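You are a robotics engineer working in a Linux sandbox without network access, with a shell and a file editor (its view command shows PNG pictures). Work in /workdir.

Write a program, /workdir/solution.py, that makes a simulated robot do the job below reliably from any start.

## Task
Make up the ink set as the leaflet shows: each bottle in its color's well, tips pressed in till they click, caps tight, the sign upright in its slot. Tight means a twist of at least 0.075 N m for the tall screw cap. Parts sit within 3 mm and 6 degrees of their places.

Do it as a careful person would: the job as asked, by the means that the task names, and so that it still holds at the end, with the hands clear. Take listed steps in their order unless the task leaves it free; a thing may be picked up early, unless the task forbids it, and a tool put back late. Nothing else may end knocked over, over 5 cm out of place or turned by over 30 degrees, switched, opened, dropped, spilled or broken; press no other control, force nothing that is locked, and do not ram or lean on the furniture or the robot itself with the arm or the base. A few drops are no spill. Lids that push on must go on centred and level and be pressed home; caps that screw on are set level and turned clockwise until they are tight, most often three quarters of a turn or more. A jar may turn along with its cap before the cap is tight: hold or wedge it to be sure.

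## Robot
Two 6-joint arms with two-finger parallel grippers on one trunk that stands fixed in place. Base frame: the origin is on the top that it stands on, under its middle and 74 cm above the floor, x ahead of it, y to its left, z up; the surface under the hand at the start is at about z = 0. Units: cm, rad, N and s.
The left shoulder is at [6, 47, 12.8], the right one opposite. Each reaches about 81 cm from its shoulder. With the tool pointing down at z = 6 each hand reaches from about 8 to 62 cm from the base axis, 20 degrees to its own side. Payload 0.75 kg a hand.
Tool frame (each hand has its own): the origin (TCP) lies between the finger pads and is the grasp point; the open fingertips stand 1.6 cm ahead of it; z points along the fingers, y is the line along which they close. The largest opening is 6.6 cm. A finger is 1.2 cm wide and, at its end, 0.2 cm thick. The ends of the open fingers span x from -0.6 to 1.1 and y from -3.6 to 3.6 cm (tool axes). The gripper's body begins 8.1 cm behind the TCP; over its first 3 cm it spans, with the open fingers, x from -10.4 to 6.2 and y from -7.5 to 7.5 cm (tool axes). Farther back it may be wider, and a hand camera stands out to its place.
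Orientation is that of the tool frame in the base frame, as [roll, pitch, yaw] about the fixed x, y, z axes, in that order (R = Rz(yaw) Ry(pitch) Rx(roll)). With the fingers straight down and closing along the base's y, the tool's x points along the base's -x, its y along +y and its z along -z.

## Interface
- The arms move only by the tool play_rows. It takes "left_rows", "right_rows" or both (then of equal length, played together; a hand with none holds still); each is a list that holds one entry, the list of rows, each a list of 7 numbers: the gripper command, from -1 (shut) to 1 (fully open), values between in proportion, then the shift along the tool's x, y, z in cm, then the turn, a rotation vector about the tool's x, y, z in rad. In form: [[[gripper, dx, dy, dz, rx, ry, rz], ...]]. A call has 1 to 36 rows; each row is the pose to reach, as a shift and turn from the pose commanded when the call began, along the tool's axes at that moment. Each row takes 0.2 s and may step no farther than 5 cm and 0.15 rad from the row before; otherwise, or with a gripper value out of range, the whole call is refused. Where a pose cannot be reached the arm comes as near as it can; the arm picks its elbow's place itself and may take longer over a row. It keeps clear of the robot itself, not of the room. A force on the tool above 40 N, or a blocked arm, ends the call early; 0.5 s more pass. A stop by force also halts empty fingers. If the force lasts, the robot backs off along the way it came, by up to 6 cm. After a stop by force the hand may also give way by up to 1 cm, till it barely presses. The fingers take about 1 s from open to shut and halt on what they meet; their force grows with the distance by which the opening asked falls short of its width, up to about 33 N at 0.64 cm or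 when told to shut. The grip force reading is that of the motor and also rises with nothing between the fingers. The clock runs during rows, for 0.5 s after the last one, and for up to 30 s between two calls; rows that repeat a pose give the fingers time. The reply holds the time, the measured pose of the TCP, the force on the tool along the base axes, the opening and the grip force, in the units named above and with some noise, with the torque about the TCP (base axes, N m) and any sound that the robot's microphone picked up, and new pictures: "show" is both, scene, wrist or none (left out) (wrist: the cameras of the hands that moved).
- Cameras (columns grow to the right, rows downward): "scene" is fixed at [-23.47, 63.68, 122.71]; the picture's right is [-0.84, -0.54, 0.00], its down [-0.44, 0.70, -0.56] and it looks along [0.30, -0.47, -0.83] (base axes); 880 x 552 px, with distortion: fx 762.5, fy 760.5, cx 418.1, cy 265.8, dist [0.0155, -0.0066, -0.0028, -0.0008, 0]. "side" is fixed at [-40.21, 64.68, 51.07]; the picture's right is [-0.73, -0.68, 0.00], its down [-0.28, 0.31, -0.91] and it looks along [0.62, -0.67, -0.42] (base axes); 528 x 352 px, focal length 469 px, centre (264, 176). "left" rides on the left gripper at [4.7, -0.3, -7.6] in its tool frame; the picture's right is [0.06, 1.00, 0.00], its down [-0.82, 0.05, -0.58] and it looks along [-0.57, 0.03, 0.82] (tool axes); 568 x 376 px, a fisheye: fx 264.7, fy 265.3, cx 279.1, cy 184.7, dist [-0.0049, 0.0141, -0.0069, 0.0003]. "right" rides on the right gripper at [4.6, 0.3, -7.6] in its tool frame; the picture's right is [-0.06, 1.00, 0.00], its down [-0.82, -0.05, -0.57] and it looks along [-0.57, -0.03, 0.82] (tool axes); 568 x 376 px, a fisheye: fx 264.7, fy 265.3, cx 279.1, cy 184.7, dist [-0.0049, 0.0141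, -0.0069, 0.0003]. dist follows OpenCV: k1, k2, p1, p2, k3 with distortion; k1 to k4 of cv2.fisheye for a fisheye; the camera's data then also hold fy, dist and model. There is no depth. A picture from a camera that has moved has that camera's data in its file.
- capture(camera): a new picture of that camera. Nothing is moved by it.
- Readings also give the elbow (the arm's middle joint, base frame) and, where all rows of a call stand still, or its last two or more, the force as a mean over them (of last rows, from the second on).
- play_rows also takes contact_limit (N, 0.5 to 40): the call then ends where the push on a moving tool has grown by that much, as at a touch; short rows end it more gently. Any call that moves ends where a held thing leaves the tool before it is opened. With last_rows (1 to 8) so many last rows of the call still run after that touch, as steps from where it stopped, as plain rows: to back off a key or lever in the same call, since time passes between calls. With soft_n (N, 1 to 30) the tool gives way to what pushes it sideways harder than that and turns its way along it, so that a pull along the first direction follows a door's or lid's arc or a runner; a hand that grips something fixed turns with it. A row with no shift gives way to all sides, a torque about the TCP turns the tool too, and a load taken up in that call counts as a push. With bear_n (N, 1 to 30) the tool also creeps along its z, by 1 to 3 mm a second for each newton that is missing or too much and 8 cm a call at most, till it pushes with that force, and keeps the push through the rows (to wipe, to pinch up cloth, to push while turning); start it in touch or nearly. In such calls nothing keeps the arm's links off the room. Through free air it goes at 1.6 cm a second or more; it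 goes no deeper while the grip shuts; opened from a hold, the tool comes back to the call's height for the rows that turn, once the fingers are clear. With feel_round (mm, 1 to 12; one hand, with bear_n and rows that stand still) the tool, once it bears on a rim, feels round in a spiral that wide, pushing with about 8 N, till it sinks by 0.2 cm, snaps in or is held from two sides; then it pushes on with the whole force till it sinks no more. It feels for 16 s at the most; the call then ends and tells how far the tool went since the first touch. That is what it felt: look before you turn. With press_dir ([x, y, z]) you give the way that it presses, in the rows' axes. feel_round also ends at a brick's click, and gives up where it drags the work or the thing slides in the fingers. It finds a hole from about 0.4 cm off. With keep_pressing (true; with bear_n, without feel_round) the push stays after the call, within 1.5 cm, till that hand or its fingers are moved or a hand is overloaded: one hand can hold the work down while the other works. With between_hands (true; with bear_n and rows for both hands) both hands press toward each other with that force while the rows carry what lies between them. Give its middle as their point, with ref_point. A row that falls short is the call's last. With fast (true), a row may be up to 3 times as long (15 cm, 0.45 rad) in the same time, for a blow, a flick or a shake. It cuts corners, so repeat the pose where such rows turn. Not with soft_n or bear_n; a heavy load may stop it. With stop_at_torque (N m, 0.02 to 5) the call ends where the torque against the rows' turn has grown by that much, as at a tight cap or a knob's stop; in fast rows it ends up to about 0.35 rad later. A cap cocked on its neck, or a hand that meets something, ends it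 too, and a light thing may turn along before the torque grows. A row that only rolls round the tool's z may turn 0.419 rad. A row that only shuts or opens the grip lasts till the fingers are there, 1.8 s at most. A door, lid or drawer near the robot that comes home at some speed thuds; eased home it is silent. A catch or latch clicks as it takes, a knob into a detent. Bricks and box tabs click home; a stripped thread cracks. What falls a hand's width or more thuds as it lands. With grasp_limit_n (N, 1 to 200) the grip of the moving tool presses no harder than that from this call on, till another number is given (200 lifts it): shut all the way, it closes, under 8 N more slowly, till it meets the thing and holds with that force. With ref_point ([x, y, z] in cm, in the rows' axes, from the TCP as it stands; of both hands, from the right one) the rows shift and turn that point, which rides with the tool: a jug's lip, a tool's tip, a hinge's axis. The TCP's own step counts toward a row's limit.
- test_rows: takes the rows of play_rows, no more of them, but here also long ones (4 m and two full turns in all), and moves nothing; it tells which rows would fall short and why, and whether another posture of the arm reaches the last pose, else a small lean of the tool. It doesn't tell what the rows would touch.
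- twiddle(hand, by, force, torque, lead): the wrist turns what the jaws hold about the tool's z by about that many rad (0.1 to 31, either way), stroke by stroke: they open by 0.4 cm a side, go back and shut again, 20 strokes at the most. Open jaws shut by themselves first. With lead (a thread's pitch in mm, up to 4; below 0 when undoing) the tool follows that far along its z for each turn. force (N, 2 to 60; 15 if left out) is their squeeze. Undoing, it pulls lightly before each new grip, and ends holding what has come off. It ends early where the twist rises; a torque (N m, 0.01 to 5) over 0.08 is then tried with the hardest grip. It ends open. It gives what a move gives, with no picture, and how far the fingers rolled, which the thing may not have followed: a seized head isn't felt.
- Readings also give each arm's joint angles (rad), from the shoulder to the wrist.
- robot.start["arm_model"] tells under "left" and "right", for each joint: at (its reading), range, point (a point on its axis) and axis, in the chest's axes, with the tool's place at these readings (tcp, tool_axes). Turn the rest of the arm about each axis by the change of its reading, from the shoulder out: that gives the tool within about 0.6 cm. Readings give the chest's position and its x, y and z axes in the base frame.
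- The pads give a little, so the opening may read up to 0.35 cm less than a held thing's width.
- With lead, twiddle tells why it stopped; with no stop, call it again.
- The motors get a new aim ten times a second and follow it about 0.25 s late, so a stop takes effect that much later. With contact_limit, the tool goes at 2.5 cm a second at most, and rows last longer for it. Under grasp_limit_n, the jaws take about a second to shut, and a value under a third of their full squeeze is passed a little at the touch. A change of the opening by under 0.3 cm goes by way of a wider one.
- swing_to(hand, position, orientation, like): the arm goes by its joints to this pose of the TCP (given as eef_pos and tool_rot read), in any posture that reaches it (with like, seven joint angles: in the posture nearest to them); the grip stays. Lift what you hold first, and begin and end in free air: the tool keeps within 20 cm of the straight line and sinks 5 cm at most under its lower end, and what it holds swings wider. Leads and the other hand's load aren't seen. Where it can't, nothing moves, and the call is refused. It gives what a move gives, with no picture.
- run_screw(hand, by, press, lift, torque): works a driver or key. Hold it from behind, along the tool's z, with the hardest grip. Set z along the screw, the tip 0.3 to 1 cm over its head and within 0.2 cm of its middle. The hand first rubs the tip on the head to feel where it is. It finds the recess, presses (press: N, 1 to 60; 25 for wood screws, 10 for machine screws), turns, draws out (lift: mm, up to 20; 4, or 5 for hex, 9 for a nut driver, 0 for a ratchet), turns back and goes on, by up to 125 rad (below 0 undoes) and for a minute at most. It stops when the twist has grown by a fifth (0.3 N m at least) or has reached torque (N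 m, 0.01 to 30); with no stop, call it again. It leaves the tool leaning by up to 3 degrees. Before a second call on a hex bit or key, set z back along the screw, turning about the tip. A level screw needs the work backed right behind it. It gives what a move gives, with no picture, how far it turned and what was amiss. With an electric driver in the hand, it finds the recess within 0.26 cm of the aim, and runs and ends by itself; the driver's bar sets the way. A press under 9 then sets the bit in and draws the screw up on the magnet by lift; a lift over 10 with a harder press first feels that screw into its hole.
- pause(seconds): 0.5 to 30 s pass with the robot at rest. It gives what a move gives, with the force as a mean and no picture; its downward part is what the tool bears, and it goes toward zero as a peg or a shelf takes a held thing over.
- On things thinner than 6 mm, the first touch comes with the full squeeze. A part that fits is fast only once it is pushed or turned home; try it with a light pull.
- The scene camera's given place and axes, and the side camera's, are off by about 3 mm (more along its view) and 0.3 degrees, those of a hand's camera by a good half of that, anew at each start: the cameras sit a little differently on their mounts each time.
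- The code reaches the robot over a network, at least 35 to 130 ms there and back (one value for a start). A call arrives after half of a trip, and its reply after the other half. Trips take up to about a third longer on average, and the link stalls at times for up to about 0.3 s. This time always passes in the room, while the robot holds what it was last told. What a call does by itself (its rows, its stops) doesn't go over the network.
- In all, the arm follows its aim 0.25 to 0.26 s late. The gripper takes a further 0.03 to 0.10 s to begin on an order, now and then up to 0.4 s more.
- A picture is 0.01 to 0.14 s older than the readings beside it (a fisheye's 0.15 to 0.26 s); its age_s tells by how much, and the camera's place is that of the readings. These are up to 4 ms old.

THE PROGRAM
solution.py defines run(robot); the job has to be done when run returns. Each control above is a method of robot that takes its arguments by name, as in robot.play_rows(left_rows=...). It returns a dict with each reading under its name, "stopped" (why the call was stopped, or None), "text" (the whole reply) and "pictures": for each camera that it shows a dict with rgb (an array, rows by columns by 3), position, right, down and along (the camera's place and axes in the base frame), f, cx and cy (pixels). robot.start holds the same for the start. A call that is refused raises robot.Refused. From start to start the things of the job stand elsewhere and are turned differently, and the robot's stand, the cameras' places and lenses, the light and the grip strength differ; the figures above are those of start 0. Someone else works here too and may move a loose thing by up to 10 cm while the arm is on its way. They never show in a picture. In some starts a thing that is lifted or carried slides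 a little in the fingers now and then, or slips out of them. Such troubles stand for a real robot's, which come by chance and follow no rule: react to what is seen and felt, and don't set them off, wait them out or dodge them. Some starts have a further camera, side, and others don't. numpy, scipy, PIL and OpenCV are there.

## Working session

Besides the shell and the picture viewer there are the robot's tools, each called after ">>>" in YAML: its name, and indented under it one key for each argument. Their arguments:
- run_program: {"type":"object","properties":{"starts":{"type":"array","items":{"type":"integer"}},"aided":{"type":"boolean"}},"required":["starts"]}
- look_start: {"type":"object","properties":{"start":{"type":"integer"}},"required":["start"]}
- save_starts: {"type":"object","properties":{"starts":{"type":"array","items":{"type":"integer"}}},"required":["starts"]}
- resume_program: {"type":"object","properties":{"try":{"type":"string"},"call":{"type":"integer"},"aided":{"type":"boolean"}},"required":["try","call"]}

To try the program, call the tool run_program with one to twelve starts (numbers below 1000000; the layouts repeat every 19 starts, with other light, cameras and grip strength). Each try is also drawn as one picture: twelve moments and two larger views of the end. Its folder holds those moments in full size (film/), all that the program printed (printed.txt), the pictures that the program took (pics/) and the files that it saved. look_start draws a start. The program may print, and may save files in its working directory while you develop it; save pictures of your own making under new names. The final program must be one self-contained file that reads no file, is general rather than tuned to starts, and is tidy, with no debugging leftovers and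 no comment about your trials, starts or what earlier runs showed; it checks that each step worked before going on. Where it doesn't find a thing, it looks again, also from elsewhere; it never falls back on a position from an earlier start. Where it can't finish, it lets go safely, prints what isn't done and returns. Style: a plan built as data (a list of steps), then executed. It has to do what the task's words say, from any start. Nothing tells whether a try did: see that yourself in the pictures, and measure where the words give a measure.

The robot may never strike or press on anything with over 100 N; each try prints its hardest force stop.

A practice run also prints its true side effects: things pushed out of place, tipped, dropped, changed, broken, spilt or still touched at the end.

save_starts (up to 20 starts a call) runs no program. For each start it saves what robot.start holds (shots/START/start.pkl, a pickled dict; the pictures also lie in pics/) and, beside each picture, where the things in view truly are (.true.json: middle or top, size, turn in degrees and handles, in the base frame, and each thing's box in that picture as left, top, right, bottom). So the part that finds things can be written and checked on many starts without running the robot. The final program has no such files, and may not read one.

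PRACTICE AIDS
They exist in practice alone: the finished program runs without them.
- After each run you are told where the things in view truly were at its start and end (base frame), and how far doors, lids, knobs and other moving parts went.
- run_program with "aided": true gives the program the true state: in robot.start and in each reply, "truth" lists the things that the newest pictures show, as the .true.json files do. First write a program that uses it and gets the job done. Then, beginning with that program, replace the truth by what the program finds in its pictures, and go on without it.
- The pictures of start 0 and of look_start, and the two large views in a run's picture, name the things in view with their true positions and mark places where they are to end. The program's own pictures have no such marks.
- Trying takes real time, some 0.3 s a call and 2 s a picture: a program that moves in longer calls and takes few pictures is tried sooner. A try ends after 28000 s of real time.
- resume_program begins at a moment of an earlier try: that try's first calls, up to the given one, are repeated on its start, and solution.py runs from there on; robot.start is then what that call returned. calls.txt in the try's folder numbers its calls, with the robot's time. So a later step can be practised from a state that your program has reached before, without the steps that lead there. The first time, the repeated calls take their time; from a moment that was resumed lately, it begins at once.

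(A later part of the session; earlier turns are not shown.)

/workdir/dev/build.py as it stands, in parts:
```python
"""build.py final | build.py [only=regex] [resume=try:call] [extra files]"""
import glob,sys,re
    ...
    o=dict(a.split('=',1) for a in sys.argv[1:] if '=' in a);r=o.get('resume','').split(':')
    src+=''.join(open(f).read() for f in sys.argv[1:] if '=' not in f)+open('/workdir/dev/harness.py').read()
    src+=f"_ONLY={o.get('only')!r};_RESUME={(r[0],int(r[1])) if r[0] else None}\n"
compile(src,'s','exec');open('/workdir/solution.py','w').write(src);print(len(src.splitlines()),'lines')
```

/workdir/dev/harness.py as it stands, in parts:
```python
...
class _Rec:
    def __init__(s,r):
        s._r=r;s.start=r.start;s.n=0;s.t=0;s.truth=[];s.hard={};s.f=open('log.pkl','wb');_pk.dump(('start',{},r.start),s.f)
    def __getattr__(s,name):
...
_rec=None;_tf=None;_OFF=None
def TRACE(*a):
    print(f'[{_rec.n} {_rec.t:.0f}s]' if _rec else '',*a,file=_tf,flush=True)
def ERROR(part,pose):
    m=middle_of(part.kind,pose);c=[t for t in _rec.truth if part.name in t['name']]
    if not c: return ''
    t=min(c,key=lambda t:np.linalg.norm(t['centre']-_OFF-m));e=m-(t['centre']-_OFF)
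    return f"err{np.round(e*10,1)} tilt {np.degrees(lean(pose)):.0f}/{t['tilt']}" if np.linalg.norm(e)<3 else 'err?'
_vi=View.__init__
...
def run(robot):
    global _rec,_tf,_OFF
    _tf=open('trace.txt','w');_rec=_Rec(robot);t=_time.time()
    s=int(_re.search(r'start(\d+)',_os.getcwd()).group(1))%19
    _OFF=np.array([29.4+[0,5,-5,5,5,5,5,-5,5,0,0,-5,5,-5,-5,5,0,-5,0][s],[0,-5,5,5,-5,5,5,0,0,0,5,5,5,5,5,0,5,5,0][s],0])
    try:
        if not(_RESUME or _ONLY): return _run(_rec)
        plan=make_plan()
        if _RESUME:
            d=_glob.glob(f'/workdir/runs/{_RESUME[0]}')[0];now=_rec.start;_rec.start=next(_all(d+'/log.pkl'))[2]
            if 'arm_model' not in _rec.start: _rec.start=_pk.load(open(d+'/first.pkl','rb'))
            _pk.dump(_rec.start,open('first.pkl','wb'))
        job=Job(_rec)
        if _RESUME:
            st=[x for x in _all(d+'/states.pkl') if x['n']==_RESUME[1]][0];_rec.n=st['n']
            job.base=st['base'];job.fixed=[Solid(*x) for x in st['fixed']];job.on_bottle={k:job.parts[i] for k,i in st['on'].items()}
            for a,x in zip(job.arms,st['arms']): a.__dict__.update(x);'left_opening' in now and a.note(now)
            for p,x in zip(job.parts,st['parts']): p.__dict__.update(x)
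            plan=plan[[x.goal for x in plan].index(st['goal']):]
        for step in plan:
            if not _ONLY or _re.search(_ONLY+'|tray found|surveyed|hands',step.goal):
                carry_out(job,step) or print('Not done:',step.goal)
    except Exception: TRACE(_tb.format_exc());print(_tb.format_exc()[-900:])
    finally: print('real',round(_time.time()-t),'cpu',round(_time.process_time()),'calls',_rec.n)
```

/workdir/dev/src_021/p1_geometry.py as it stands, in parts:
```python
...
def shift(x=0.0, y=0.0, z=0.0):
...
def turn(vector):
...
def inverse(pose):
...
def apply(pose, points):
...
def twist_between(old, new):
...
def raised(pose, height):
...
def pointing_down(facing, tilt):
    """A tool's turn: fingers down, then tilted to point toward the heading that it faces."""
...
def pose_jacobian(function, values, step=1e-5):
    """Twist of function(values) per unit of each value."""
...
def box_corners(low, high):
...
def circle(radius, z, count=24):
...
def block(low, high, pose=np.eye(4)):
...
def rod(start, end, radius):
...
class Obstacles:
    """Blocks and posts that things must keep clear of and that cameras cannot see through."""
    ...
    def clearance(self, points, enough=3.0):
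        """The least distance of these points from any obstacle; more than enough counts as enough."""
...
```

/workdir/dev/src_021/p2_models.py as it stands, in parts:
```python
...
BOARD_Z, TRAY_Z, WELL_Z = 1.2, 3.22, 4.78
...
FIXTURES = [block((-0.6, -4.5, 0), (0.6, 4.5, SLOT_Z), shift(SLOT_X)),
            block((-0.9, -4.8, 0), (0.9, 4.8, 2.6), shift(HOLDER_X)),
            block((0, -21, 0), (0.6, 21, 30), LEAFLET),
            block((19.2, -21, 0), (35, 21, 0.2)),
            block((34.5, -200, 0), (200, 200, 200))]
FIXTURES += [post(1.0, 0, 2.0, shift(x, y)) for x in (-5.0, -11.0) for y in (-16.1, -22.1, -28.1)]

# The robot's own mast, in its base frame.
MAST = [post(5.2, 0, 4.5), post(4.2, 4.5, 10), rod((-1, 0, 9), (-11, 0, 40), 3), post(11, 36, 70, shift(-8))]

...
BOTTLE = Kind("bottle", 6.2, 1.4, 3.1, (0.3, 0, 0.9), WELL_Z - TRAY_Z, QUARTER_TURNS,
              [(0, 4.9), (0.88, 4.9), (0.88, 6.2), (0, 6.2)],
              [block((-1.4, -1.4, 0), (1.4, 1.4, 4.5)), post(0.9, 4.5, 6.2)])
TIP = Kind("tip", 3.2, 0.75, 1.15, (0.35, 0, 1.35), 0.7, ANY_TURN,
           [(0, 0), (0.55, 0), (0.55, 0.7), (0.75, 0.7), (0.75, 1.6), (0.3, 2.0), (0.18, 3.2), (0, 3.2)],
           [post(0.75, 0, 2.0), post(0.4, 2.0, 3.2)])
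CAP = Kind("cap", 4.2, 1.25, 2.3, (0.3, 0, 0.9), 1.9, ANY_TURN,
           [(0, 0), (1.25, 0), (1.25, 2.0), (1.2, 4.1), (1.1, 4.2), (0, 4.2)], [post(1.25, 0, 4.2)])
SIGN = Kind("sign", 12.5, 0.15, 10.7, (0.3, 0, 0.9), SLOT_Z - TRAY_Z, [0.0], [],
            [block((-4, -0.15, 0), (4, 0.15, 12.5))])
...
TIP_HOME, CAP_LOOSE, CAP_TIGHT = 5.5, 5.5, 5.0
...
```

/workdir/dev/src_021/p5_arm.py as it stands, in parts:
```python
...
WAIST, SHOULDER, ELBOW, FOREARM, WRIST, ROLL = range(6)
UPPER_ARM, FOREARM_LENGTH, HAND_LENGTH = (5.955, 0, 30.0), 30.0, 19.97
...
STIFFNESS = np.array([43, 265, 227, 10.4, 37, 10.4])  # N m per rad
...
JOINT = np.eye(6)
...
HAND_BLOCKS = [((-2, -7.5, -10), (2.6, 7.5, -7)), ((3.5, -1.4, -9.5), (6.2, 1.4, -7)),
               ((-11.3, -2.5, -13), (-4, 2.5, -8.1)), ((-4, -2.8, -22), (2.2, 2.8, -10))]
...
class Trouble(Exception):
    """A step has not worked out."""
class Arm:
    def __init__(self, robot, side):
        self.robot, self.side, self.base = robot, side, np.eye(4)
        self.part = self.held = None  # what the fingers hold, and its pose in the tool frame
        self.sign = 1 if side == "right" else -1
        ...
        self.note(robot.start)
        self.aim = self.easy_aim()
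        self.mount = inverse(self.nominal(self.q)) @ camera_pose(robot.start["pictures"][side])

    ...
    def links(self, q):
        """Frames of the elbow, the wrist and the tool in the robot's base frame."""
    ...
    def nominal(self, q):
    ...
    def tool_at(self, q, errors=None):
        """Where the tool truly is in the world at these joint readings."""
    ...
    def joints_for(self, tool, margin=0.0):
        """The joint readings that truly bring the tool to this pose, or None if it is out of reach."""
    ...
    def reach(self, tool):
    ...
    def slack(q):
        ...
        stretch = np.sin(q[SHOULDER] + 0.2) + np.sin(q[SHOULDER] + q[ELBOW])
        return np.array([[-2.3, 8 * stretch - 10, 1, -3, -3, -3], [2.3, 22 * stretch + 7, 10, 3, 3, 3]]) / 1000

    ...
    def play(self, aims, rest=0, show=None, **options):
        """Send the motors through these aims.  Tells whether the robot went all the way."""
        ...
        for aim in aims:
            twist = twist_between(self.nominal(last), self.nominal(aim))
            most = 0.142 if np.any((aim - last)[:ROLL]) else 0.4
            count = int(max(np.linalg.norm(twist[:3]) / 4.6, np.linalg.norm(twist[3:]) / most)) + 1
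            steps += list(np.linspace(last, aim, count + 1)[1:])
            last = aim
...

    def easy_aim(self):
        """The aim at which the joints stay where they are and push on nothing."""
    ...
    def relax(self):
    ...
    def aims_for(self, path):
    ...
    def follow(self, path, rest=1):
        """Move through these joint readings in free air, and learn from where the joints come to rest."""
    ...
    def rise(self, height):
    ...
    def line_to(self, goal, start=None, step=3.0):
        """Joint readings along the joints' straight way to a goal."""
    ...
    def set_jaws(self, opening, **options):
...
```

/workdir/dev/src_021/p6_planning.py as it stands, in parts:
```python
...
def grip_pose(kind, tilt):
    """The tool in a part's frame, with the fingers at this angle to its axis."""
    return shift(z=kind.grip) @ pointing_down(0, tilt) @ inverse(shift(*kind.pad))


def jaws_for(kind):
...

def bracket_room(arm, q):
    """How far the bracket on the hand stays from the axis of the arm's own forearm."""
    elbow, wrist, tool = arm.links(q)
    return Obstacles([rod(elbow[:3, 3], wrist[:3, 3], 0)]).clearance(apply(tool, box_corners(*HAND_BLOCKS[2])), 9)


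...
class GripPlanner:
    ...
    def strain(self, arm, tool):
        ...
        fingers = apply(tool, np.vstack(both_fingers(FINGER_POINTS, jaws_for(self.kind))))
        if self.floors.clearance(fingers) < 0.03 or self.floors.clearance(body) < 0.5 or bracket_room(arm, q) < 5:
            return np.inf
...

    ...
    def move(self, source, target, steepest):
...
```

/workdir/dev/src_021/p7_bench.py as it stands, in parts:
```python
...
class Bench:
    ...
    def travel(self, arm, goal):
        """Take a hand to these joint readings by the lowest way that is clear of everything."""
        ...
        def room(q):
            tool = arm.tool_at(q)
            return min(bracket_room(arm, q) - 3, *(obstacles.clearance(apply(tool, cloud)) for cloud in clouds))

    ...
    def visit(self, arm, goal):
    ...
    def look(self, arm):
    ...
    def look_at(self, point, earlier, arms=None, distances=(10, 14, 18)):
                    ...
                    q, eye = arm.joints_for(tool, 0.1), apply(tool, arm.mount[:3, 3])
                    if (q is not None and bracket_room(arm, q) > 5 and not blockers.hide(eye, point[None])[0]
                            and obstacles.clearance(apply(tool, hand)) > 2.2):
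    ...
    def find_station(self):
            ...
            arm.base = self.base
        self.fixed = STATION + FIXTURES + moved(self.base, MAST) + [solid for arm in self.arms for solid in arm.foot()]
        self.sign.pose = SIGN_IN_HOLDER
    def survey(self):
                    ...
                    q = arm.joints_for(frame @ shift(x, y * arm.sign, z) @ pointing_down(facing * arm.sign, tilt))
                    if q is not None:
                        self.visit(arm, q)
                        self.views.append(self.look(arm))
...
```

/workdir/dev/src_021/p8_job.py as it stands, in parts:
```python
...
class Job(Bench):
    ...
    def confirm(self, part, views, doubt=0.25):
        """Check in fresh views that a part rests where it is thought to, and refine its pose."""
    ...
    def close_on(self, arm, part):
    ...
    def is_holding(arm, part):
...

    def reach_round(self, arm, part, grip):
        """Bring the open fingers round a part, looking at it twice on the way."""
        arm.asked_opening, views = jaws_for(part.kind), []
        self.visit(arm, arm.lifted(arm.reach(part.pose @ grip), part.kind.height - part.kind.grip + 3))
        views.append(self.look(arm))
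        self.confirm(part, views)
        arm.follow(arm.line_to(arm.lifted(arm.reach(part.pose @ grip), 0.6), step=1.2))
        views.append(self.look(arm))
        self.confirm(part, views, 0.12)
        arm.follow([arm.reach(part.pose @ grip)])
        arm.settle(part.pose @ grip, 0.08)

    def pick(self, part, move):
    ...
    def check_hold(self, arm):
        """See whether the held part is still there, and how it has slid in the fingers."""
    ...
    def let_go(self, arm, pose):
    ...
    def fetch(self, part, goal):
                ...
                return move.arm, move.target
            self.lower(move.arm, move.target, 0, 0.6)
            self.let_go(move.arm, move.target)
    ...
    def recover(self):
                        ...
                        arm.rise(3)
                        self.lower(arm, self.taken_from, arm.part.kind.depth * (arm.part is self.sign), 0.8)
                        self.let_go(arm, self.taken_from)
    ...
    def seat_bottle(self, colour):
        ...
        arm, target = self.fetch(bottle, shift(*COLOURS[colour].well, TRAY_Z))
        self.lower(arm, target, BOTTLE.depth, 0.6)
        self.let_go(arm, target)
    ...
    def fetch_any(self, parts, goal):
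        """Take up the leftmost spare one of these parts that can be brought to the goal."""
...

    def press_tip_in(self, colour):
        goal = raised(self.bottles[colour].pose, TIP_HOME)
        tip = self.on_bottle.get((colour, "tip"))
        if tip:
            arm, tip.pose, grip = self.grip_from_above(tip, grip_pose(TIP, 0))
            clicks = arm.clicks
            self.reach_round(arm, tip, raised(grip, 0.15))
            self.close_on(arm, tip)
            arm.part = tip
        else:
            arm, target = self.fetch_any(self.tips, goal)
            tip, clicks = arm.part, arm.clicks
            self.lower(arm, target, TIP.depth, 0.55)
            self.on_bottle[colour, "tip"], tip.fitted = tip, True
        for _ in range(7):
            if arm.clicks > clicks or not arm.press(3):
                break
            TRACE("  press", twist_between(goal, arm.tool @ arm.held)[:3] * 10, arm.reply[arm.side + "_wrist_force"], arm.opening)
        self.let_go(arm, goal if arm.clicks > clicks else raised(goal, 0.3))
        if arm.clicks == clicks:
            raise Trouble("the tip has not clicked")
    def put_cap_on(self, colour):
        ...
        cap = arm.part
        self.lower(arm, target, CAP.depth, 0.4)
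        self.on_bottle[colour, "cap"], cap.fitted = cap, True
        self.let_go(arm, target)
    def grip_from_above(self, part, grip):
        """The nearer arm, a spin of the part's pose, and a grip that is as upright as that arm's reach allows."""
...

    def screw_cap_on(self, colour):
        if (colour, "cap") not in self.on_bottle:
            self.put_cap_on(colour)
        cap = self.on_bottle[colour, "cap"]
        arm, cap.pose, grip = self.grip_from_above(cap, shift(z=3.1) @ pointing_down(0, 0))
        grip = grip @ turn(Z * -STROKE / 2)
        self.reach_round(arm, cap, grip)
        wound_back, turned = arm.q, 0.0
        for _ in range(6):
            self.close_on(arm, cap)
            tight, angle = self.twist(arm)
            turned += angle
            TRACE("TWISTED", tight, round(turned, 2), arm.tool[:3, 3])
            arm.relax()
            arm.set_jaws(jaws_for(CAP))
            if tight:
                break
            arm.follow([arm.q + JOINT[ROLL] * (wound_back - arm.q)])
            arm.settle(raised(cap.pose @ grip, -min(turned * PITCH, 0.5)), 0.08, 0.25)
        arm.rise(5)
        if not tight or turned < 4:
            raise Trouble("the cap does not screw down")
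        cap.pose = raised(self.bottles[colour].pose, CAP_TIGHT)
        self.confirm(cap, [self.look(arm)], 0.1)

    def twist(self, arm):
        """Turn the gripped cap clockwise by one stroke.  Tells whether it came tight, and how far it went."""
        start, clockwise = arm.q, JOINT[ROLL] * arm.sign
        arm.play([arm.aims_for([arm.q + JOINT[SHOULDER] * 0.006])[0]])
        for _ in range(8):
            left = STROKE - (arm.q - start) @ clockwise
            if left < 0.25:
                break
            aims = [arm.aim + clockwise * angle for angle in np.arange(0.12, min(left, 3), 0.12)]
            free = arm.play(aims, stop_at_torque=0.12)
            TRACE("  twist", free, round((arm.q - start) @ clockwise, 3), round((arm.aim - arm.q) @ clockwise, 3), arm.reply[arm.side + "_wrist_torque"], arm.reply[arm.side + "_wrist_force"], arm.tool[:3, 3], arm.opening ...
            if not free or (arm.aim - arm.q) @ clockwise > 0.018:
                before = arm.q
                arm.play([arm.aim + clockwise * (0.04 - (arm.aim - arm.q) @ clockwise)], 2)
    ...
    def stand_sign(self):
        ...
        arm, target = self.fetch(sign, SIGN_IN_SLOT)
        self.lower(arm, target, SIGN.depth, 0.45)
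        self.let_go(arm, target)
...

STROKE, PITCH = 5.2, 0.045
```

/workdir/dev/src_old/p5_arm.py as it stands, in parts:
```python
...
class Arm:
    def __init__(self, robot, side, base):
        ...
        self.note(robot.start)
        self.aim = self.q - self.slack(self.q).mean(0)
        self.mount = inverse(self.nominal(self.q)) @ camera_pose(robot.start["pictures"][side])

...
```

View /workdir/view/a.jpg

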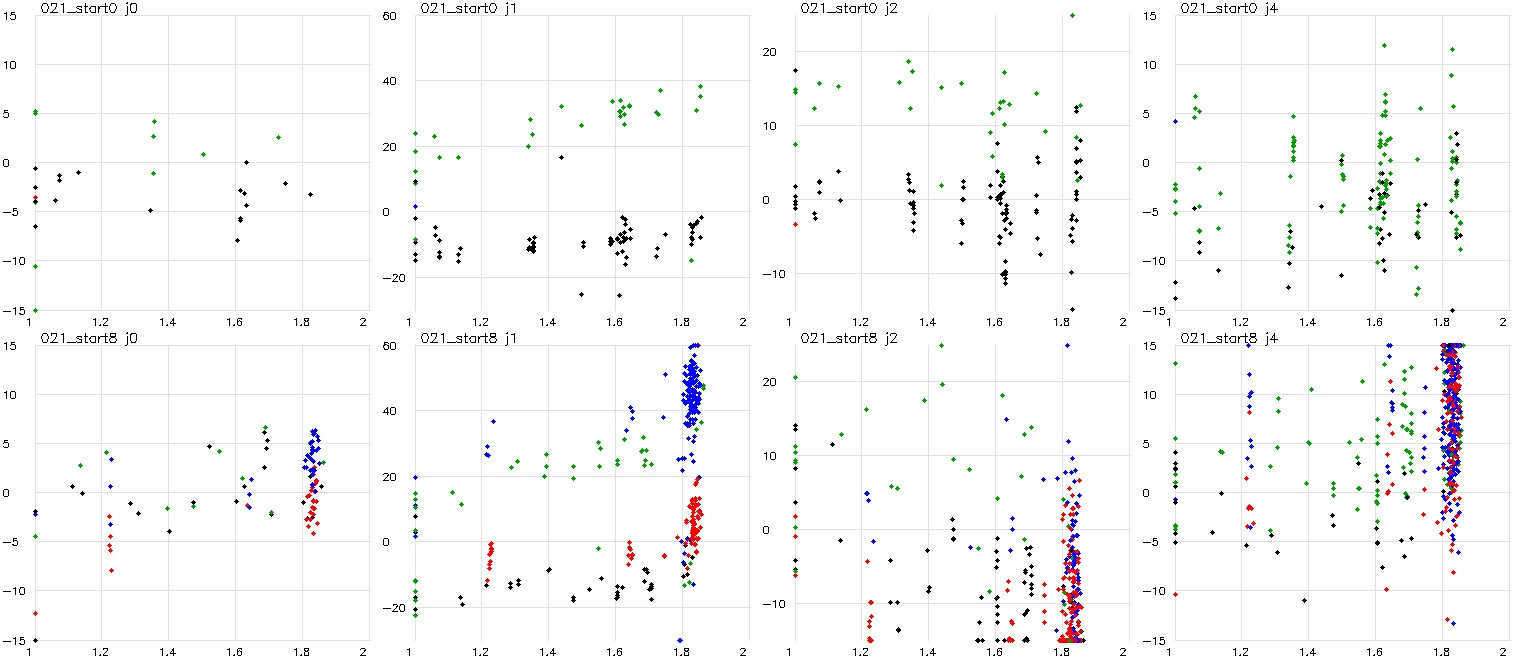

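```bash
cd /workdir/dev; cat > ed.py <<'E'
import re
def sub(f,old,new,count=1):
    p='/workdir/dev/'+(f if '.' in f else __import__('glob').glob(f'/workdir/dev/src/{f}*')[0][13:]);s=open(p).read()
    assert s.count(old)>=1,(f,old[:60]);assert count!=1 or s.count(old)==1,(f,'many',old[:60]);open(p,'w').write(s.replace(old,new))
def func(f,name,new):
    """replace a def (method or function) by name"""
    p=__import__('glob').glob(f'/workdir/dev/src/{f}*')[0];L=open(p).read().split('\n')
    i=[k for k,l in enumerate(L) if re.match(rf'\s*def {name}\(',l)];assert len(i)==1,(name,i);i=i[0];ind=len(L[i])-len(L[i].lstrip())
    j=i+1
    while j<len(L) and (not L[j].strip() or len(L[j])-len(L[j].lstrip())>ind): j+=1
    while not L[j-1].strip(): j-=1
    new=new.strip('\n')
    if not new:
        while j<len(L) and not L[j].strip(): j+=1
    L[i:j]=new.split('\n') if new else [];open(p,'w').write('\n'.join(L))
E
cat > e1.py <<'E'
from ed import *
sub('p2','''            block((19.2, -21, 0), (35, 21, 0.2)),
            block((34.5, -200, 0), (200, 200, 200))]''','''            block((19.2, -21, 0), (35, 21, 0.2))]''')
sub('p2','''
# The robot's own mast''','''WALLS = [block((36, -200, 0), (200, 200, 200)), block((-200, -200, 0), (200, -68, 200))]

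# The robot's own mast''')
sub('p5','''np.array([[-2.3, 8 * stretch - 10, 1, -3, -3, -3], [2.3, 22 * stretch + 7, 10, 3, 3, 3]])''','''np.array([[-2.7, 8 * stretch - 10, 1, -3, -4, -3], [2.7, 22 * stretch + 6, 15, 3, 4, 3]])''')
sub('p5','''            most = 0.142 if np.any((aim - last)[:ROLL]) else 0.4
            count = int(max(np.linalg.norm(twist[:3]) / 4.6, np.linalg.norm(twist[3:]) / most)) + 1
            steps += list(np.linspace(last, aim, count + 1)[1:])''','''            count = max(np.linalg.norm(twist[:3]) / 4.6, np.linalg.norm(twist[3:]) / 0.142)
            if not np.any((aim - last)[:ROLL]):
                count = abs(aim - last)[ROLL] / 0.4
            steps += list(np.linspace(last, aim, int(count) + 2)[1:])''')
sub('p5','''                self.aim = self.easy_aim()
                return False''','''                self.aim = self.q
                return False''')
func('p5','lifted','''
    def swung(self, q, height):
        """Joint readings with the tool that much higher by the shoulder alone."""
        return q - JOINT[SHOULDER] * height / np.linalg.norm(self.nominal(q)[:2, 3] - self.shoulder[:2])

    def lifted(self, q, height):
        """Joint readings with the tool that much higher: straight up, unless the arm is at full stretch."""
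        straight = self.joints_for(raised(self.tool_at(q), height))
        return straight if straight is not None and min(straight[ELBOW], q[ELBOW]) > 0.5 else self.swung(q, height)
''')
func('p5','settle','''
    def settle(self, goal, point, within=0.05):
        """Come down to a pose from a little above it, so that this point of the tool is exactly in its place.

        The hand's joints, which move most finely, line it up.  Then only the shoulder moves, and friction
        keeps all others where they are.
        """
        joints = JOINT[[FOREARM, WRIST, SHOULDER]]
        for attempt in range(9):
            miss = twist_between(self.tool @ shift(*point), goal @ shift(*point))
            slopes = pose_jacobian(lambda q: self.tool_at(q) @ shift(*point), self.q)[:3] @ joints.T
            sideways = np.linalg.norm(miss[:3] - slopes[:, 2] * miss[2] / slopes[2, 2])
            change = np.linalg.solve(slopes, miss[:3])
            TRACE("  settle", miss * np.repeat([10, 57], 3), round(sideways * 10, 1))
            if attempt < 3 and (sideways > 0.35 or np.linalg.norm(miss[3:]) > 0.04 or miss[2] > 0.15):
                self.follow(self.line_to(self.swung(self.reach(goal), 0.5), step=0.7))
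            elif attempt < 7 and sideways > within * (1 + attempt / 6):
                self.follow([self.q + (change * (np.abs(change) > 0.0008))[:2] @ joints[:2]])
            elif miss[2] < -0.08:
                self.follow([self.swung(self.q, 0.9 * miss[2])])
            else:
                break
''')
func('p5','sink','''
    def push(self, depth, force):
        """Go on down by the shoulder until the tool has sunk that deep, bears with that force, or something clicks."""
        start, top, clicks = self.q, self.tool[2, 3], self.clicks
        give = -pose_jacobian(self.tool_at, start)[2] / 100 / STIFFNESS  # rad of aim for each newton
        origin = np.where(JOINT[SHOULDER], self.aims_for([self.swung(start, -0.01)])[0], self.easy_aim())
        step, bearing = max(self.swung(start, -0.4)[SHOULDER] - start[SHOULDER], 0) * 1.0, 0.0
        for asked in itertools.count(step, step):
            aim = origin + np.where(JOINT[SHOULDER], asked, (bearing + 2) * give + start - self.q)
            went = self.play([aim])
            bearing = max((asked - (self.q - start)[SHOULDER]) / give[SHOULDER], 0)
            TRACE("  push", round(top - self.tool[2, 3], 2), "N", round(bearing, 1), (self.q - start) * 1000, self.tool[:2, 3], self.reply[self.side + "_wrist_force"], self.opening)
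            if not went or top - self.tool[2, 3] > depth or bearing > force or self.clicks > clicks:
                break
''')
func('p5','press','')
sub('p6','''def bracket_room(arm, q):
    """How far the bracket on the hand stays from the axis of the arm's own forearm."""
    elbow, wrist, tool = arm.links(q)
    return Obstacles([rod(elbow[:3, 3], wrist[:3, 3], 0)]).clearance(apply(tool, box_corners(*HAND_BLOCKS[2])), 9)
''','''def arm_room(arm, q):
    """How far the arm stays from the walls, and the bracket on its hand from its own forearm."""
    elbow, wrist, tool = arm.links(q)
    bends = apply(arm.base, [apply(elbow, -X * UPPER_ARM[0]), elbow[:3, 3], wrist[:3, 3]])
    bracket = apply(tool, box_corners(*HAND_BLOCKS[2]))
    return min(Obstacles(WALLS).clearance(bends, 9) - 3.5, Obstacles([rod(elbow[:3, 3], wrist[:3, 3], 3)]).clearance(bracket))
''')
sub('p6','bracket_room(arm, q) < 5','arm_room(arm, q) < 2')
sub('p7','bracket_room(arm, q) - 3','arm_room(arm, q)')
sub('p7','bracket_room(arm, q) > 5','arm_room(arm, q) > 2')
sub('p7','STATION + FIXTURES + moved','STATION + FIXTURES + WALLS + moved')
sub('p7','''                    if q is not None:
                        self.visit''','''                    if q is not None and arm_room(arm, q) > 2:
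                        self.visit''')
sub('p6','''    return shift(z=kind.grip) @''','''    return shift(z=kind.grip + 0.25 * abs(np.sin(2 * tilt))) @''')
func('p8','reach_round','''
    def reach_round(self, arm, part, grip):
        """Bring the open fingers round a part, looking at it twice on the way."""
        arm.asked_opening, views = jaws_for(part.kind), []
        self.visit(arm, arm.lifted(arm.reach(part.pose @ grip), part.kind.height - part.kind.grip + 3))
        views.append(self.look(arm))
        self.confirm(part, views)
        arm.follow(arm.line_to(arm.swung(arm.reach(part.pose @ grip), 0.5), step=1.2))
        views.append(self.look(arm))
        self.confirm(part, views, 0.12)
        arm.settle(part.pose @ grip, part.kind.pad, 0.08)
''')
func('p8','lower','''
    def lower(self, arm, target, depth, force, offset=np.zeros(3)):
        """Lower the held part to a pose that lies that deep within an opening.  Tells by how much it falls short."""
        def mouth():
            return raised(shift(*offset) @ target, depth + 0.2) @ inverse(arm.held)

        if np.linalg.norm(twist_between(arm.tool, mouth())[:3]) > 2.5:
            self.travel(arm, arm.lifted(arm.reach(mouth()), 3))
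            self.check_hold(arm)
        arm.follow(arm.line_to(arm.swung(arm.reach(mouth()), 0.7), step=1.0))
        correction = self.check_hold(arm)
        arm.settle(correction @ mouth(), arm.held[:3, 3])
        arm.push(depth + 0.5, force)
        TRACE("LOWERED", arm.part.name, offset, twist_between(target, arm.tool @ arm.held) * np.repeat([10, 57], 3))
        if not self.is_holding(arm, arm.part):
            raise Trouble(f"the {arm.part.name} has slipped")
        return (arm.tool @ arm.held)[2, 3] - target[2, 3]

    def insert(self, arm, target, force, close_enough):
        """Put the held part into its place, feeling round if it catches."""
        for offset in np.vstack([np.zeros((2, 3)), circle(0.2, 0, 4)]):
            if self.lower(arm, target, arm.part.kind.depth, force, offset) < close_enough:
                return
            arm.relax()
        raise Trouble(f"the {arm.part.name} does not go in")
''')
sub('p8','self.lower(move.arm, move.target, 0, 0.6)','self.lower(move.arm, move.target, 0, 3)')
sub('p8','arm.part.kind.depth * (arm.part is self.sign), 0.8)','arm.part.kind.depth * (arm.part is self.sign), 3)')
sub('p8','self.lower(arm, target, BOTTLE.depth, 0.6)','self.insert(arm, target, 4, 0.6)')
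sub('p8','self.lower(arm, target, CAP.depth, 0.4)','self.insert(arm, target, 4, 0.4)')
sub('p8','self.lower(arm, target, SIGN.depth, 0.45)','self.insert(arm, target, 4, 0.45)')
func('p8','press_tip_in','''
    def press_tip_in(self, colour):
        goal = raised(self.bottles[colour].pose, TIP_HOME)
        tip = self.on_bottle.get((colour, "tip"))
        clicks = sum(arm.clicks for arm in self.arms)
        if tip:  # it is in the neck already, so the fingertips can bear on its shoulder
            arm, tip.pose, grip = self.grip_from_above(tip, raised(grip_pose(TIP, 0), 1.3))
            self.reach_round(arm, tip, grip)
            arm.set_jaws(0)
            arm.push(1.2, 22)
            arm.part = tip
        else:
            arm, target = self.fetch_any(self.tips, goal)
            self.insert(arm, target, 16, 0.45)
            self.on_bottle[colour, "tip"], arm.part.fitted = arm.part, True
        clicked = sum(arm.clicks for arm in self.arms) > clicks
        self.let_go(arm, goal if clicked else raised(goal, 0.3))
        if not clicked:
            raise Trouble("the tip has not clicked")
''')
func('p8','screw_cap_on','''
    def screw_cap_on(self, colour):
        if (colour, "cap") not in self.on_bottle:
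            self.put_cap_on(colour)
        cap = self.on_bottle[colour, "cap"]
        arm, cap.pose, grip = self.grip_from_above(cap, shift(z=3.1) @ pointing_down(0, 0))
        grip = grip @ turn(Z * -STROKE / 2)
        self.reach_round(arm, cap, grip)
        wound_back = arm.q
        while True:
            self.close_on(arm, cap)
            tight, angle = self.twist(arm)
            cap.turned += angle
            cap.pose[2, 3] = TRAY_Z + np.interp(cap.turned, (0, THREAD), (CAP_LOOSE, CAP_TIGHT))
            TRACE("TWISTED", tight, round(cap.turned, 2), arm.tool[:3, 3])
            arm.relax()
            arm.set_jaws(jaws_for(CAP))
            if tight or cap.turned > 2 * THREAD:
                break
            arm.follow([arm.q + JOINT[ROLL] * (wound_back - arm.q)])
            arm.settle(cap.pose @ grip, CAP.pad, 0.08)
        arm.rise(5)
        if not tight or cap.turned < THREAD / 2:
            raise Trouble("the cap does not screw down")
        self.confirm(cap, [self.look(arm)], 0.1)
''')
func('p8','twist','''
    def twist(self, arm):
        """Turn the gripped cap clockwise by one stroke.  Tells whether it came tight, and how far it went."""
        start, clockwise, stops = arm.q, JOINT[ROLL] * arm.sign, 0
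        arm.play(arm.aims_for([arm.swung(arm.q, -0.3)]))
        while stops < 2 and (arm.q - start) @ clockwise < STROKE - 0.25 * (not stops):
            left = STROKE - (arm.q - start) @ clockwise
            angles = np.arange(1, 7) * 0.025 if stops else np.arange(0.15, left, 0.15)
            free = arm.play([arm.aim + clockwise * angle for angle in angles], stop_at_torque=0.12)
            stops = 0 if free else stops + 1
            TRACE("  twist", free, round((arm.q - start) @ clockwise, 3), round((arm.aim - arm.q) @ clockwise, 3), arm.reply[arm.side + "_wrist_torque"], arm.reply[arm.side + "_wrist_force"], arm.tool[:3, 3], arm.opening)
        return stops == 2, (arm.q - start) @ clockwise
''')
sub('p8','''        self.on_bottle[colour, "cap"], cap.fitted = cap, True''','''        self.on_bottle[colour, "cap"], cap.fitted, cap.turned = cap, True, 0.0''')
sub('p8','STROKE, PITCH = 5.2, 0.045','STROKE, THREAD = 5.0, 4 * np.pi')
sub('harness.py','''    print(f'[{_rec.n} {_rec.t:.0f}s]' if _rec else '',*a,file=_tf,flush=True)
''','''    print(f'[{_rec.n} {_rec.t:.0f}s]' if _rec else '',*a,file=_tf,flush=True)
    if a[0]=='TROUBLE': _rec.troubles+=1
    if a[0] in('STEP','search') and (_rec.troubles>=_MOST or _time.time()-_T0>_SECS): raise _Abort
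class _Abort(Exception): pass
_T0=_time.time()
''')
sub('harness.py','s.n=0;s.t=0;','s.n=0;s.t=0;s.troubles=0;')
sub('harness.py','''    except Exception: TRACE''','''    except _Abort: print('ABORTED')
    except Exception: TRACE''')
sub('build.py','''src+=f"_ONLY=''','''src+=f"_MOST={o.get('most',3)};_SECS={o.get('secs',2400)};_ONLY=''')
E
python3 e1.py; python3 build.py resume=021_start8:199 only='tip|green cap|blue cap|sign' secs=1200
```

```text
1693 lines
```

>>> resume_program:
  try: "021_start8"
  call: 199
  aided: true

```text
start 8: the program ran to its end; ended at 912 s after 454 calls; force stops 0; side effects: none; picture: runs/022_start8/film.png
truly, at the start (base frame, cm): square red bottle middle [36.4, 14.7, 4.3], turned 8.0 degrees; square orange bottle middle [31.3, 34.6, 3.1], turned 18.0 degrees; square yellow bottle middle [35.7, 27.1, 4.3], turned 73.0 degrees; square green bottle middle [43.4, 27.6, 4.3], turned -150.0 degrees; square blue bottle middle [23.7, 10.7, 4.3], turned -5.0 degrees; square purple bottle middle [47.6, 36.1, 3.1], turned 37.0 degrees; rainbow sign middle [48.7, 0.0, 7.5], turned -90.0 degrees; dropper tip middle [50.5, -6.9, 2.8], turned -164.0 degrees; tall screw cap middle [27.7, -29.3, 3.3], turned 54.0 degrees; dropper tip middle [15.6, -28.5, 1.6], turned -177.0 degrees; tall screw cap middle [39.0, -35.0, 2.1], turned -179.0 degrees; dropper tip middle [34.1, -28.0, 2.8], turned -109.0 degrees; tall screw cap middle [23.3, -25.7, 3.3], turned 6.0 degrees; dropper tip middle [24.3, -35.0, 1.6], turned 149.0 degrees; tall screw cap middle [18.9, -33.0, 2.1], turned -71.0 degrees; dropper tip middle [35.4, -23.8, 2.8], turned 131.0 degrees
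truly, at the end (base frame, cm): square red bottle middle [31.0, 7.0, 6.3], turned 0.0 degrees; square orange bottle middle [31.0, 0.0, 6.3], turned -90.0 degrees; square yellow bottle middle [31.0, -7.0, 6.3], turned 90.0 degrees; square green bottle middle [37.8, 7.0, 6.3], turned 178.0 degrees; square blue bottle middle [37.8, 0.0, 6.3], turned -91.0 degrees; square purple bottle middle [37.8, -7.0, 6.3], turned -90.0 degrees; rainbow sign middle [42.0, -0.6, 10.0], turned -90.0 degrees; tall screw cap middle [27.7, -29.3, 3.3], turned 54.0 degrees; dropper tip middle [37.8, -7.0, 10.3], turned 137.0 degrees; tall screw cap middle [39.0, -35.0, 2.1], turned -179.0 degrees; dropper tip middle [31.0, 0.0, 10.3], turned -132.0 degrees; tall screw cap middle [23.3, -25.7, 3.3], turned 6.0 degrees; dropper tip middle [31.0, -7.0, 10.3], turned 173.0 degrees; tall screw cap middle [18.9, -33.0, 2.1], turned -71.0 degrees; dropper tip middle [37.8, 0.1, 10.3], turned -141.0 degrees; tall screw cap middle [37.8, 0.0, 10.3], turned -162.0 degrees
sign in its slot: the sign does not go in
real 655 cpu 13 calls 653
```

```bash
cd /workdir/dev; W=140 ./tr 022_start8 199 290 "follow| view |travel"
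```

```text
[199 0s] STEP green tip clicked in cpu 1
[199 0s] PICK tip right tilt -22 cost 2.27 [16.17 -6.89 2.83] U -> [3.43 7.01 8.72] U
[202 325s] confirm tip 0.7 0.7 16 [-0.02 -0.14 0.02 0. 0. 0.] err[0.7 -0. 0.3] tilt 0/0 
[204 328s] confirm tip 0.77 0.76 20 [0.06 0.02 0.13 0. 0. 0.] err[0.7 -0. 0.4] tilt 0/0 
[204 328s] settle [-2.31 0.67 -3.2 0.03 0.32 -0.08] 2.1
[205 329s] settle [1.75 0.88 -1.84 -0.13 -1.01 -0.2] 2.3
[206 330s] settle [-0.66 0.19 -0.92 -0.52 -0.35 0.14] 0.6
[207 331s] settle [-0.46 0.17 1.4 -0.42 -0.49 0.11] 0.6
[208 332s] closed tip 1.33
[208 332s] slip [1.03 -0.63 -1.73 -0.49 -0.15 -0.41]
[211 338s] inhand tip 13 0.93 [-0.14 0. 0.08 -0. 0.07 0.] err[0.1 -0.6 -0.7] tilt 0/0 err[0.1 -0.7 -0.8] tilt 0/0 
[213 340s] inhand tip 13 0.93 [0.05 -0. -0.17 -0. -0.05 0.] err[-0.5 -0.1 -0.7] tilt 0/0 err[-0.5 -0.1 -0.5] tilt 0/0 
[213 340s] settle [-0.17 2.23 -4.3 -0.02 0.06 0.06] 2.4
[214 341s] settle [0.19 0.73 -4.7 -0.49 0.15 0.14] 0.9
[215 342s] settle [0.26 -1.11 -6.06 -0.98 0.2 0.18] 1.0
[216 343s] settle [-0.69 -0.01 -6.41 -0.74 0.42 0.14] 0.6
[217 344s] settle [-0.04 -0.65 -3.42 -0.6 0.59 0.13] 0.5
[218 345s] settle [-0.1 -0.47 -1.78 -0.5 0.5 0.2] 0.4
[219 346s] settle [0.01 -0.31 -1.34 -0.4 0.51 0.2] 0.3
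[220 347s] settle [-0.09 -0.59 -0.64 -0.4 0.51 0.2] 0.6
[221 347s] push 0.41 N 0 [0.9 6.6 -1.34 -4.88 3.74 0.7] [3.42 6.16] [-1.4, -3.2, 4.2] 1.34
[222 348s] push 0.5 N 1.5 [0.54 9.41 -3.07 -3.19 2.4 2.75] [3.45 6.21] [-7.8, -13.0, 3.5] 1.34
[223 349s] push 0.57 N 3.0 [0.52 12.21 -6.21 -4.45 3.6 3.82] [3.48 6.22] [2.9, 1.3, 11.1] 1.34
[224 350s] push 0.85 N 5.9 [1.03 11.82 3.23 -6.5 -4.12 4.15] [3.48 6.19] [0.6, 1.1, 12.6] 1.34
[225 351s] push 0.87 N 8.7 [1.33 11.85 3.08 -9.12 -1.93 4.14] [3.48 6.14] [-1.5, -0.8, 13.7] 1.34
[226 352s] push 0.87 N 11.5 [3.75 11.66 1.85 -17.47 1.55 3.23] [3.45 6.1] [6.1, 11.5, 20.2] 1.34
[227 352s] ! play_rows {'heard': 'snap'}
[227 352s] push 0.88 N 14.3 [3.97 11.55 0.91 -20.68 6.63 3.29] [3.44 6.01] [2.7, 6.5, 20.1] 1.34
[227 352s] LOWERED tip [0. 0. 0.] [0.37 -1.89 0.77 -1.14 -0.82 -0.1]
[230 356s] STEP red tip clicked in cpu 1
[230 356s] PICK tip right tilt 15 cost 1.41 [13.35 -12.49 2.83] U -> [-3.4 7.05 8.71] U
[232 362s] confirm tip 0.67 0.67 17 [-0.91 -0.46 -0.01 0. 0. 0.] err? 
[234 365s] confirm tip 0.64 0.56 20 [0.08 -0.08 -0.04 0. 0. 0.] err? 
[234 365s] settle [-1.8 -0.95 -4.79 -0.27 0.3 0.53] 1.2
[235 366s] settle [1.26 -0.52 -2.95 -0.19 -0.42 -0.] 1.7
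[236 367s] settle [-0.23 0.62 -2.48 0.22 0.02 -0.2] 0.9
[237 368s] settle [-1.67 -0.44 0.17 -0.03 0.3 -0.25] 1.8
[238 369s] settle [-0.02 -0.54 1.18 -0.02 -0.25 0.02] 0.7
[239 370s] closed tip 1.33
[239 370s] slip [-0.16 -0.43 -1.47 0.18 -0.18 -0.07]
[242 376s] inhand tip 27 0.96 [-0.97 0. 0.4 0. -1.77 0.] err? err? 
[244 378s] inhand tip 27 0.96 [-0.09 0. 0.1 0. -0.17 0.] err? err? 
[244 378s] settle [0.68 -0.67 -6.01 -0.72 0.22 -0.06] 0.9
[245 379s] settle [-0.68 0.24 -1.96 -0.43 0.54 -0.01] 0.7
[246 380s] settle [0.53 1.28 -1.67 -0.1 0.23 -0.01] 1.5
[247 381s] settle [-0.09 -1.34 -2.65 -0.82 0.27 -0.02] 1.2
[248 382s] settle [0.25 0.72 -1.99 -0.24 0.18 -0.02] 0.9
[249 383s] settle [-0.74 -0.27 -2.33 -0.52 0.44 0.07] 0.7
[250 384s] settle [-1.44 -1.56 -0.2 -0.85 0.58 -0.04] 2.1
[251 385s] settle [-0.82 -1. 0.36 -0.68 0.39 0.08] 1.3
[252 386s] push 0.35 N 2.2 [0.11 1.75 7.72 1.63 -3.84 -0.98] [-3.42 7.06] [5.4, 9.5, 10.5] 1.34
[253 386s] push 0.35 N 2.3 [0.12 8.09 -5.58 -0.36 13.6 -0.53] [-3.44 6.94] [-7.2, -16.0, 1.5] 1.34
[254 387s] push 0.48 N 4.7 [0.56 9.53 -2.54 -0.54 -0.3 -1.25] [-3.37 7.15] [3.5, 4.0, 13.6] 1.34
[255 388s] push 0.7 N 7.6 [1.11 9.68 3.77 -0.98 -1.6 -0.76] [-3.43 7.08] [3.0, 6.1, 11.0] 1.34
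[256 389s] ! play_rows {'heard': 'snap'}
[256 389s] push 0.84 N 8.8 [0.89 13.67 -0.42 -1.05 9.72 -0.62] [-3.48 6.94] [-3.9, -10.8, 8.0] 1.34
[256 389s] LOWERED tip [0. 0. 0.] [-0.78 -1.24 -0.11 -0.57 0.1 0.01]
[259 392s] STEP blue tip clicked in cpu 2
[259 392s] PICK tip right tilt 15 cost 1.37 [1. -23.79 2.8] U -> [3.38 0.05 8.7] U
[261 397s] confirm tip 0.76 0.76 17 [0.21 -0.27 -0.01 0. 0. 0.] err[0.2 -0.2 0.] tilt 0/0 
[263 400s] confirm tip 0.74 0.65 20 [-0.01 0.02 -0.04 0. 0. 0.] err[0.2 -0.1 -0.] tilt 0/0 
[263 400s] settle [-0.38 -1.88 -6.51 -0.72 0.57 -0.35] 1.0
[264 401s] settle [-0.26 -1.76 -6.23 -0.72 0.57 -0.35] 1.1
[265 402s] settle [-1.8 -1.43 -6.21 -0.51 1.01 -0.74] 0.8
[266 403s] settle [-0.98 -0.76 -2.79 -0.14 0.59 -0.7] 0.5
[267 404s] settle [-0.64 -0.46 -1.69 -0.06 0.47 -0.77] 0.3
[268 405s] settle [-0.34 -0.24 -0.01 0.08 0.33 -0.73] 0.4
[269 406s] closed tip 1.33
[269 406s] slip [-0.3 -0.01 -0.94 0.07 0.19 0.68]
[272 412s] inhand tip 27 0.93 [-0.17 0. 0.54 0. -1.08 0.] err[-0.8 0.2 0.3] tilt 1/1 err[-0.8 0.2 -0.2] tilt 2/1 
[274 414s] inhand tip 27 0.93 [-0.19 0. 0.3 -0. -0.44 0.] err[-0.5 0.3 -0.3] tilt 0/1 err[-0.5 0.4 -0.6] tilt 1/1 
[274 414s] settle [-0.8 -0.14 -0.45 -0.68 0.41 0.01] 0.8
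[275 415s] settle [0.81 0.22 1.9 -0.49 -0.08 0.03] 0.8
[276 417s] settle [-0.39 0.66 -4.95 -0.14 0.31 -0.11] 0.9
[277 418s] settle [0.8 -0.59 -5.73 -0.35 0.14 0.23] 1.0
[278 418s] settle [-1.62 -1.3 -6.31 -0.59 0.76 0.25] 1.8
[279 420s] settle [-0. -1.14 -6.35 -0.55 0.39 0.22] 0.9
[280 420s] settle [-0.36 -0.84 -6.54 -0.5 0.5 0.2] 0.6
[281 422s] settle [-0.13 1.58 2.85 0.78 0.02 0.17] 1.5
[282 422s] push 0.05 N 3.1 [0.49 0.44 0.6 -1.41 0.9 -1.05] [3.4 -0.12] [-4.5, -4.3, 5.7] 1.33
[283 423s] push 0.15 N 5.8 [0.74 1.68 1.41 -2.26 1.07 6.] [3.38 -0.13] [2.2, 3.3, 10.3] 1.34
[284 424s] push 0.28 N 8.7 [1.07 2.4 4.4 -0.78 -1.09 -3.82] [3.33 -0.13] [4.5, 6.7, 13.7] 1.36
[285 425s] ! play_rows {'heard': 'snap'}
[285 425s] push 0.61 N 9.3 [0.66 8.15 3.94 -0.69 2.77 -1.73] [3.31 -0.2] [-3.9, -5.0, 9.8] 1.36
[285 425s] LOWERED tip [0. 0. 0.] [-0.9 -3.1 0.21 -1.5 0.39 -0.05]
[288 428s] STEP orange tip clicked in cpu 3
[288 428s] PICK tip right tilt 0 cost 0.94 [-0.27 -28.04 2.81] U -> [-3.36 0.05 8.71] U
[290 432s] confirm tip 0.68 0.68 16 [-0.16 0.57 -0.01 0. 0. 0.] err[0.1 0.2 0.1] tilt 0/0 
```

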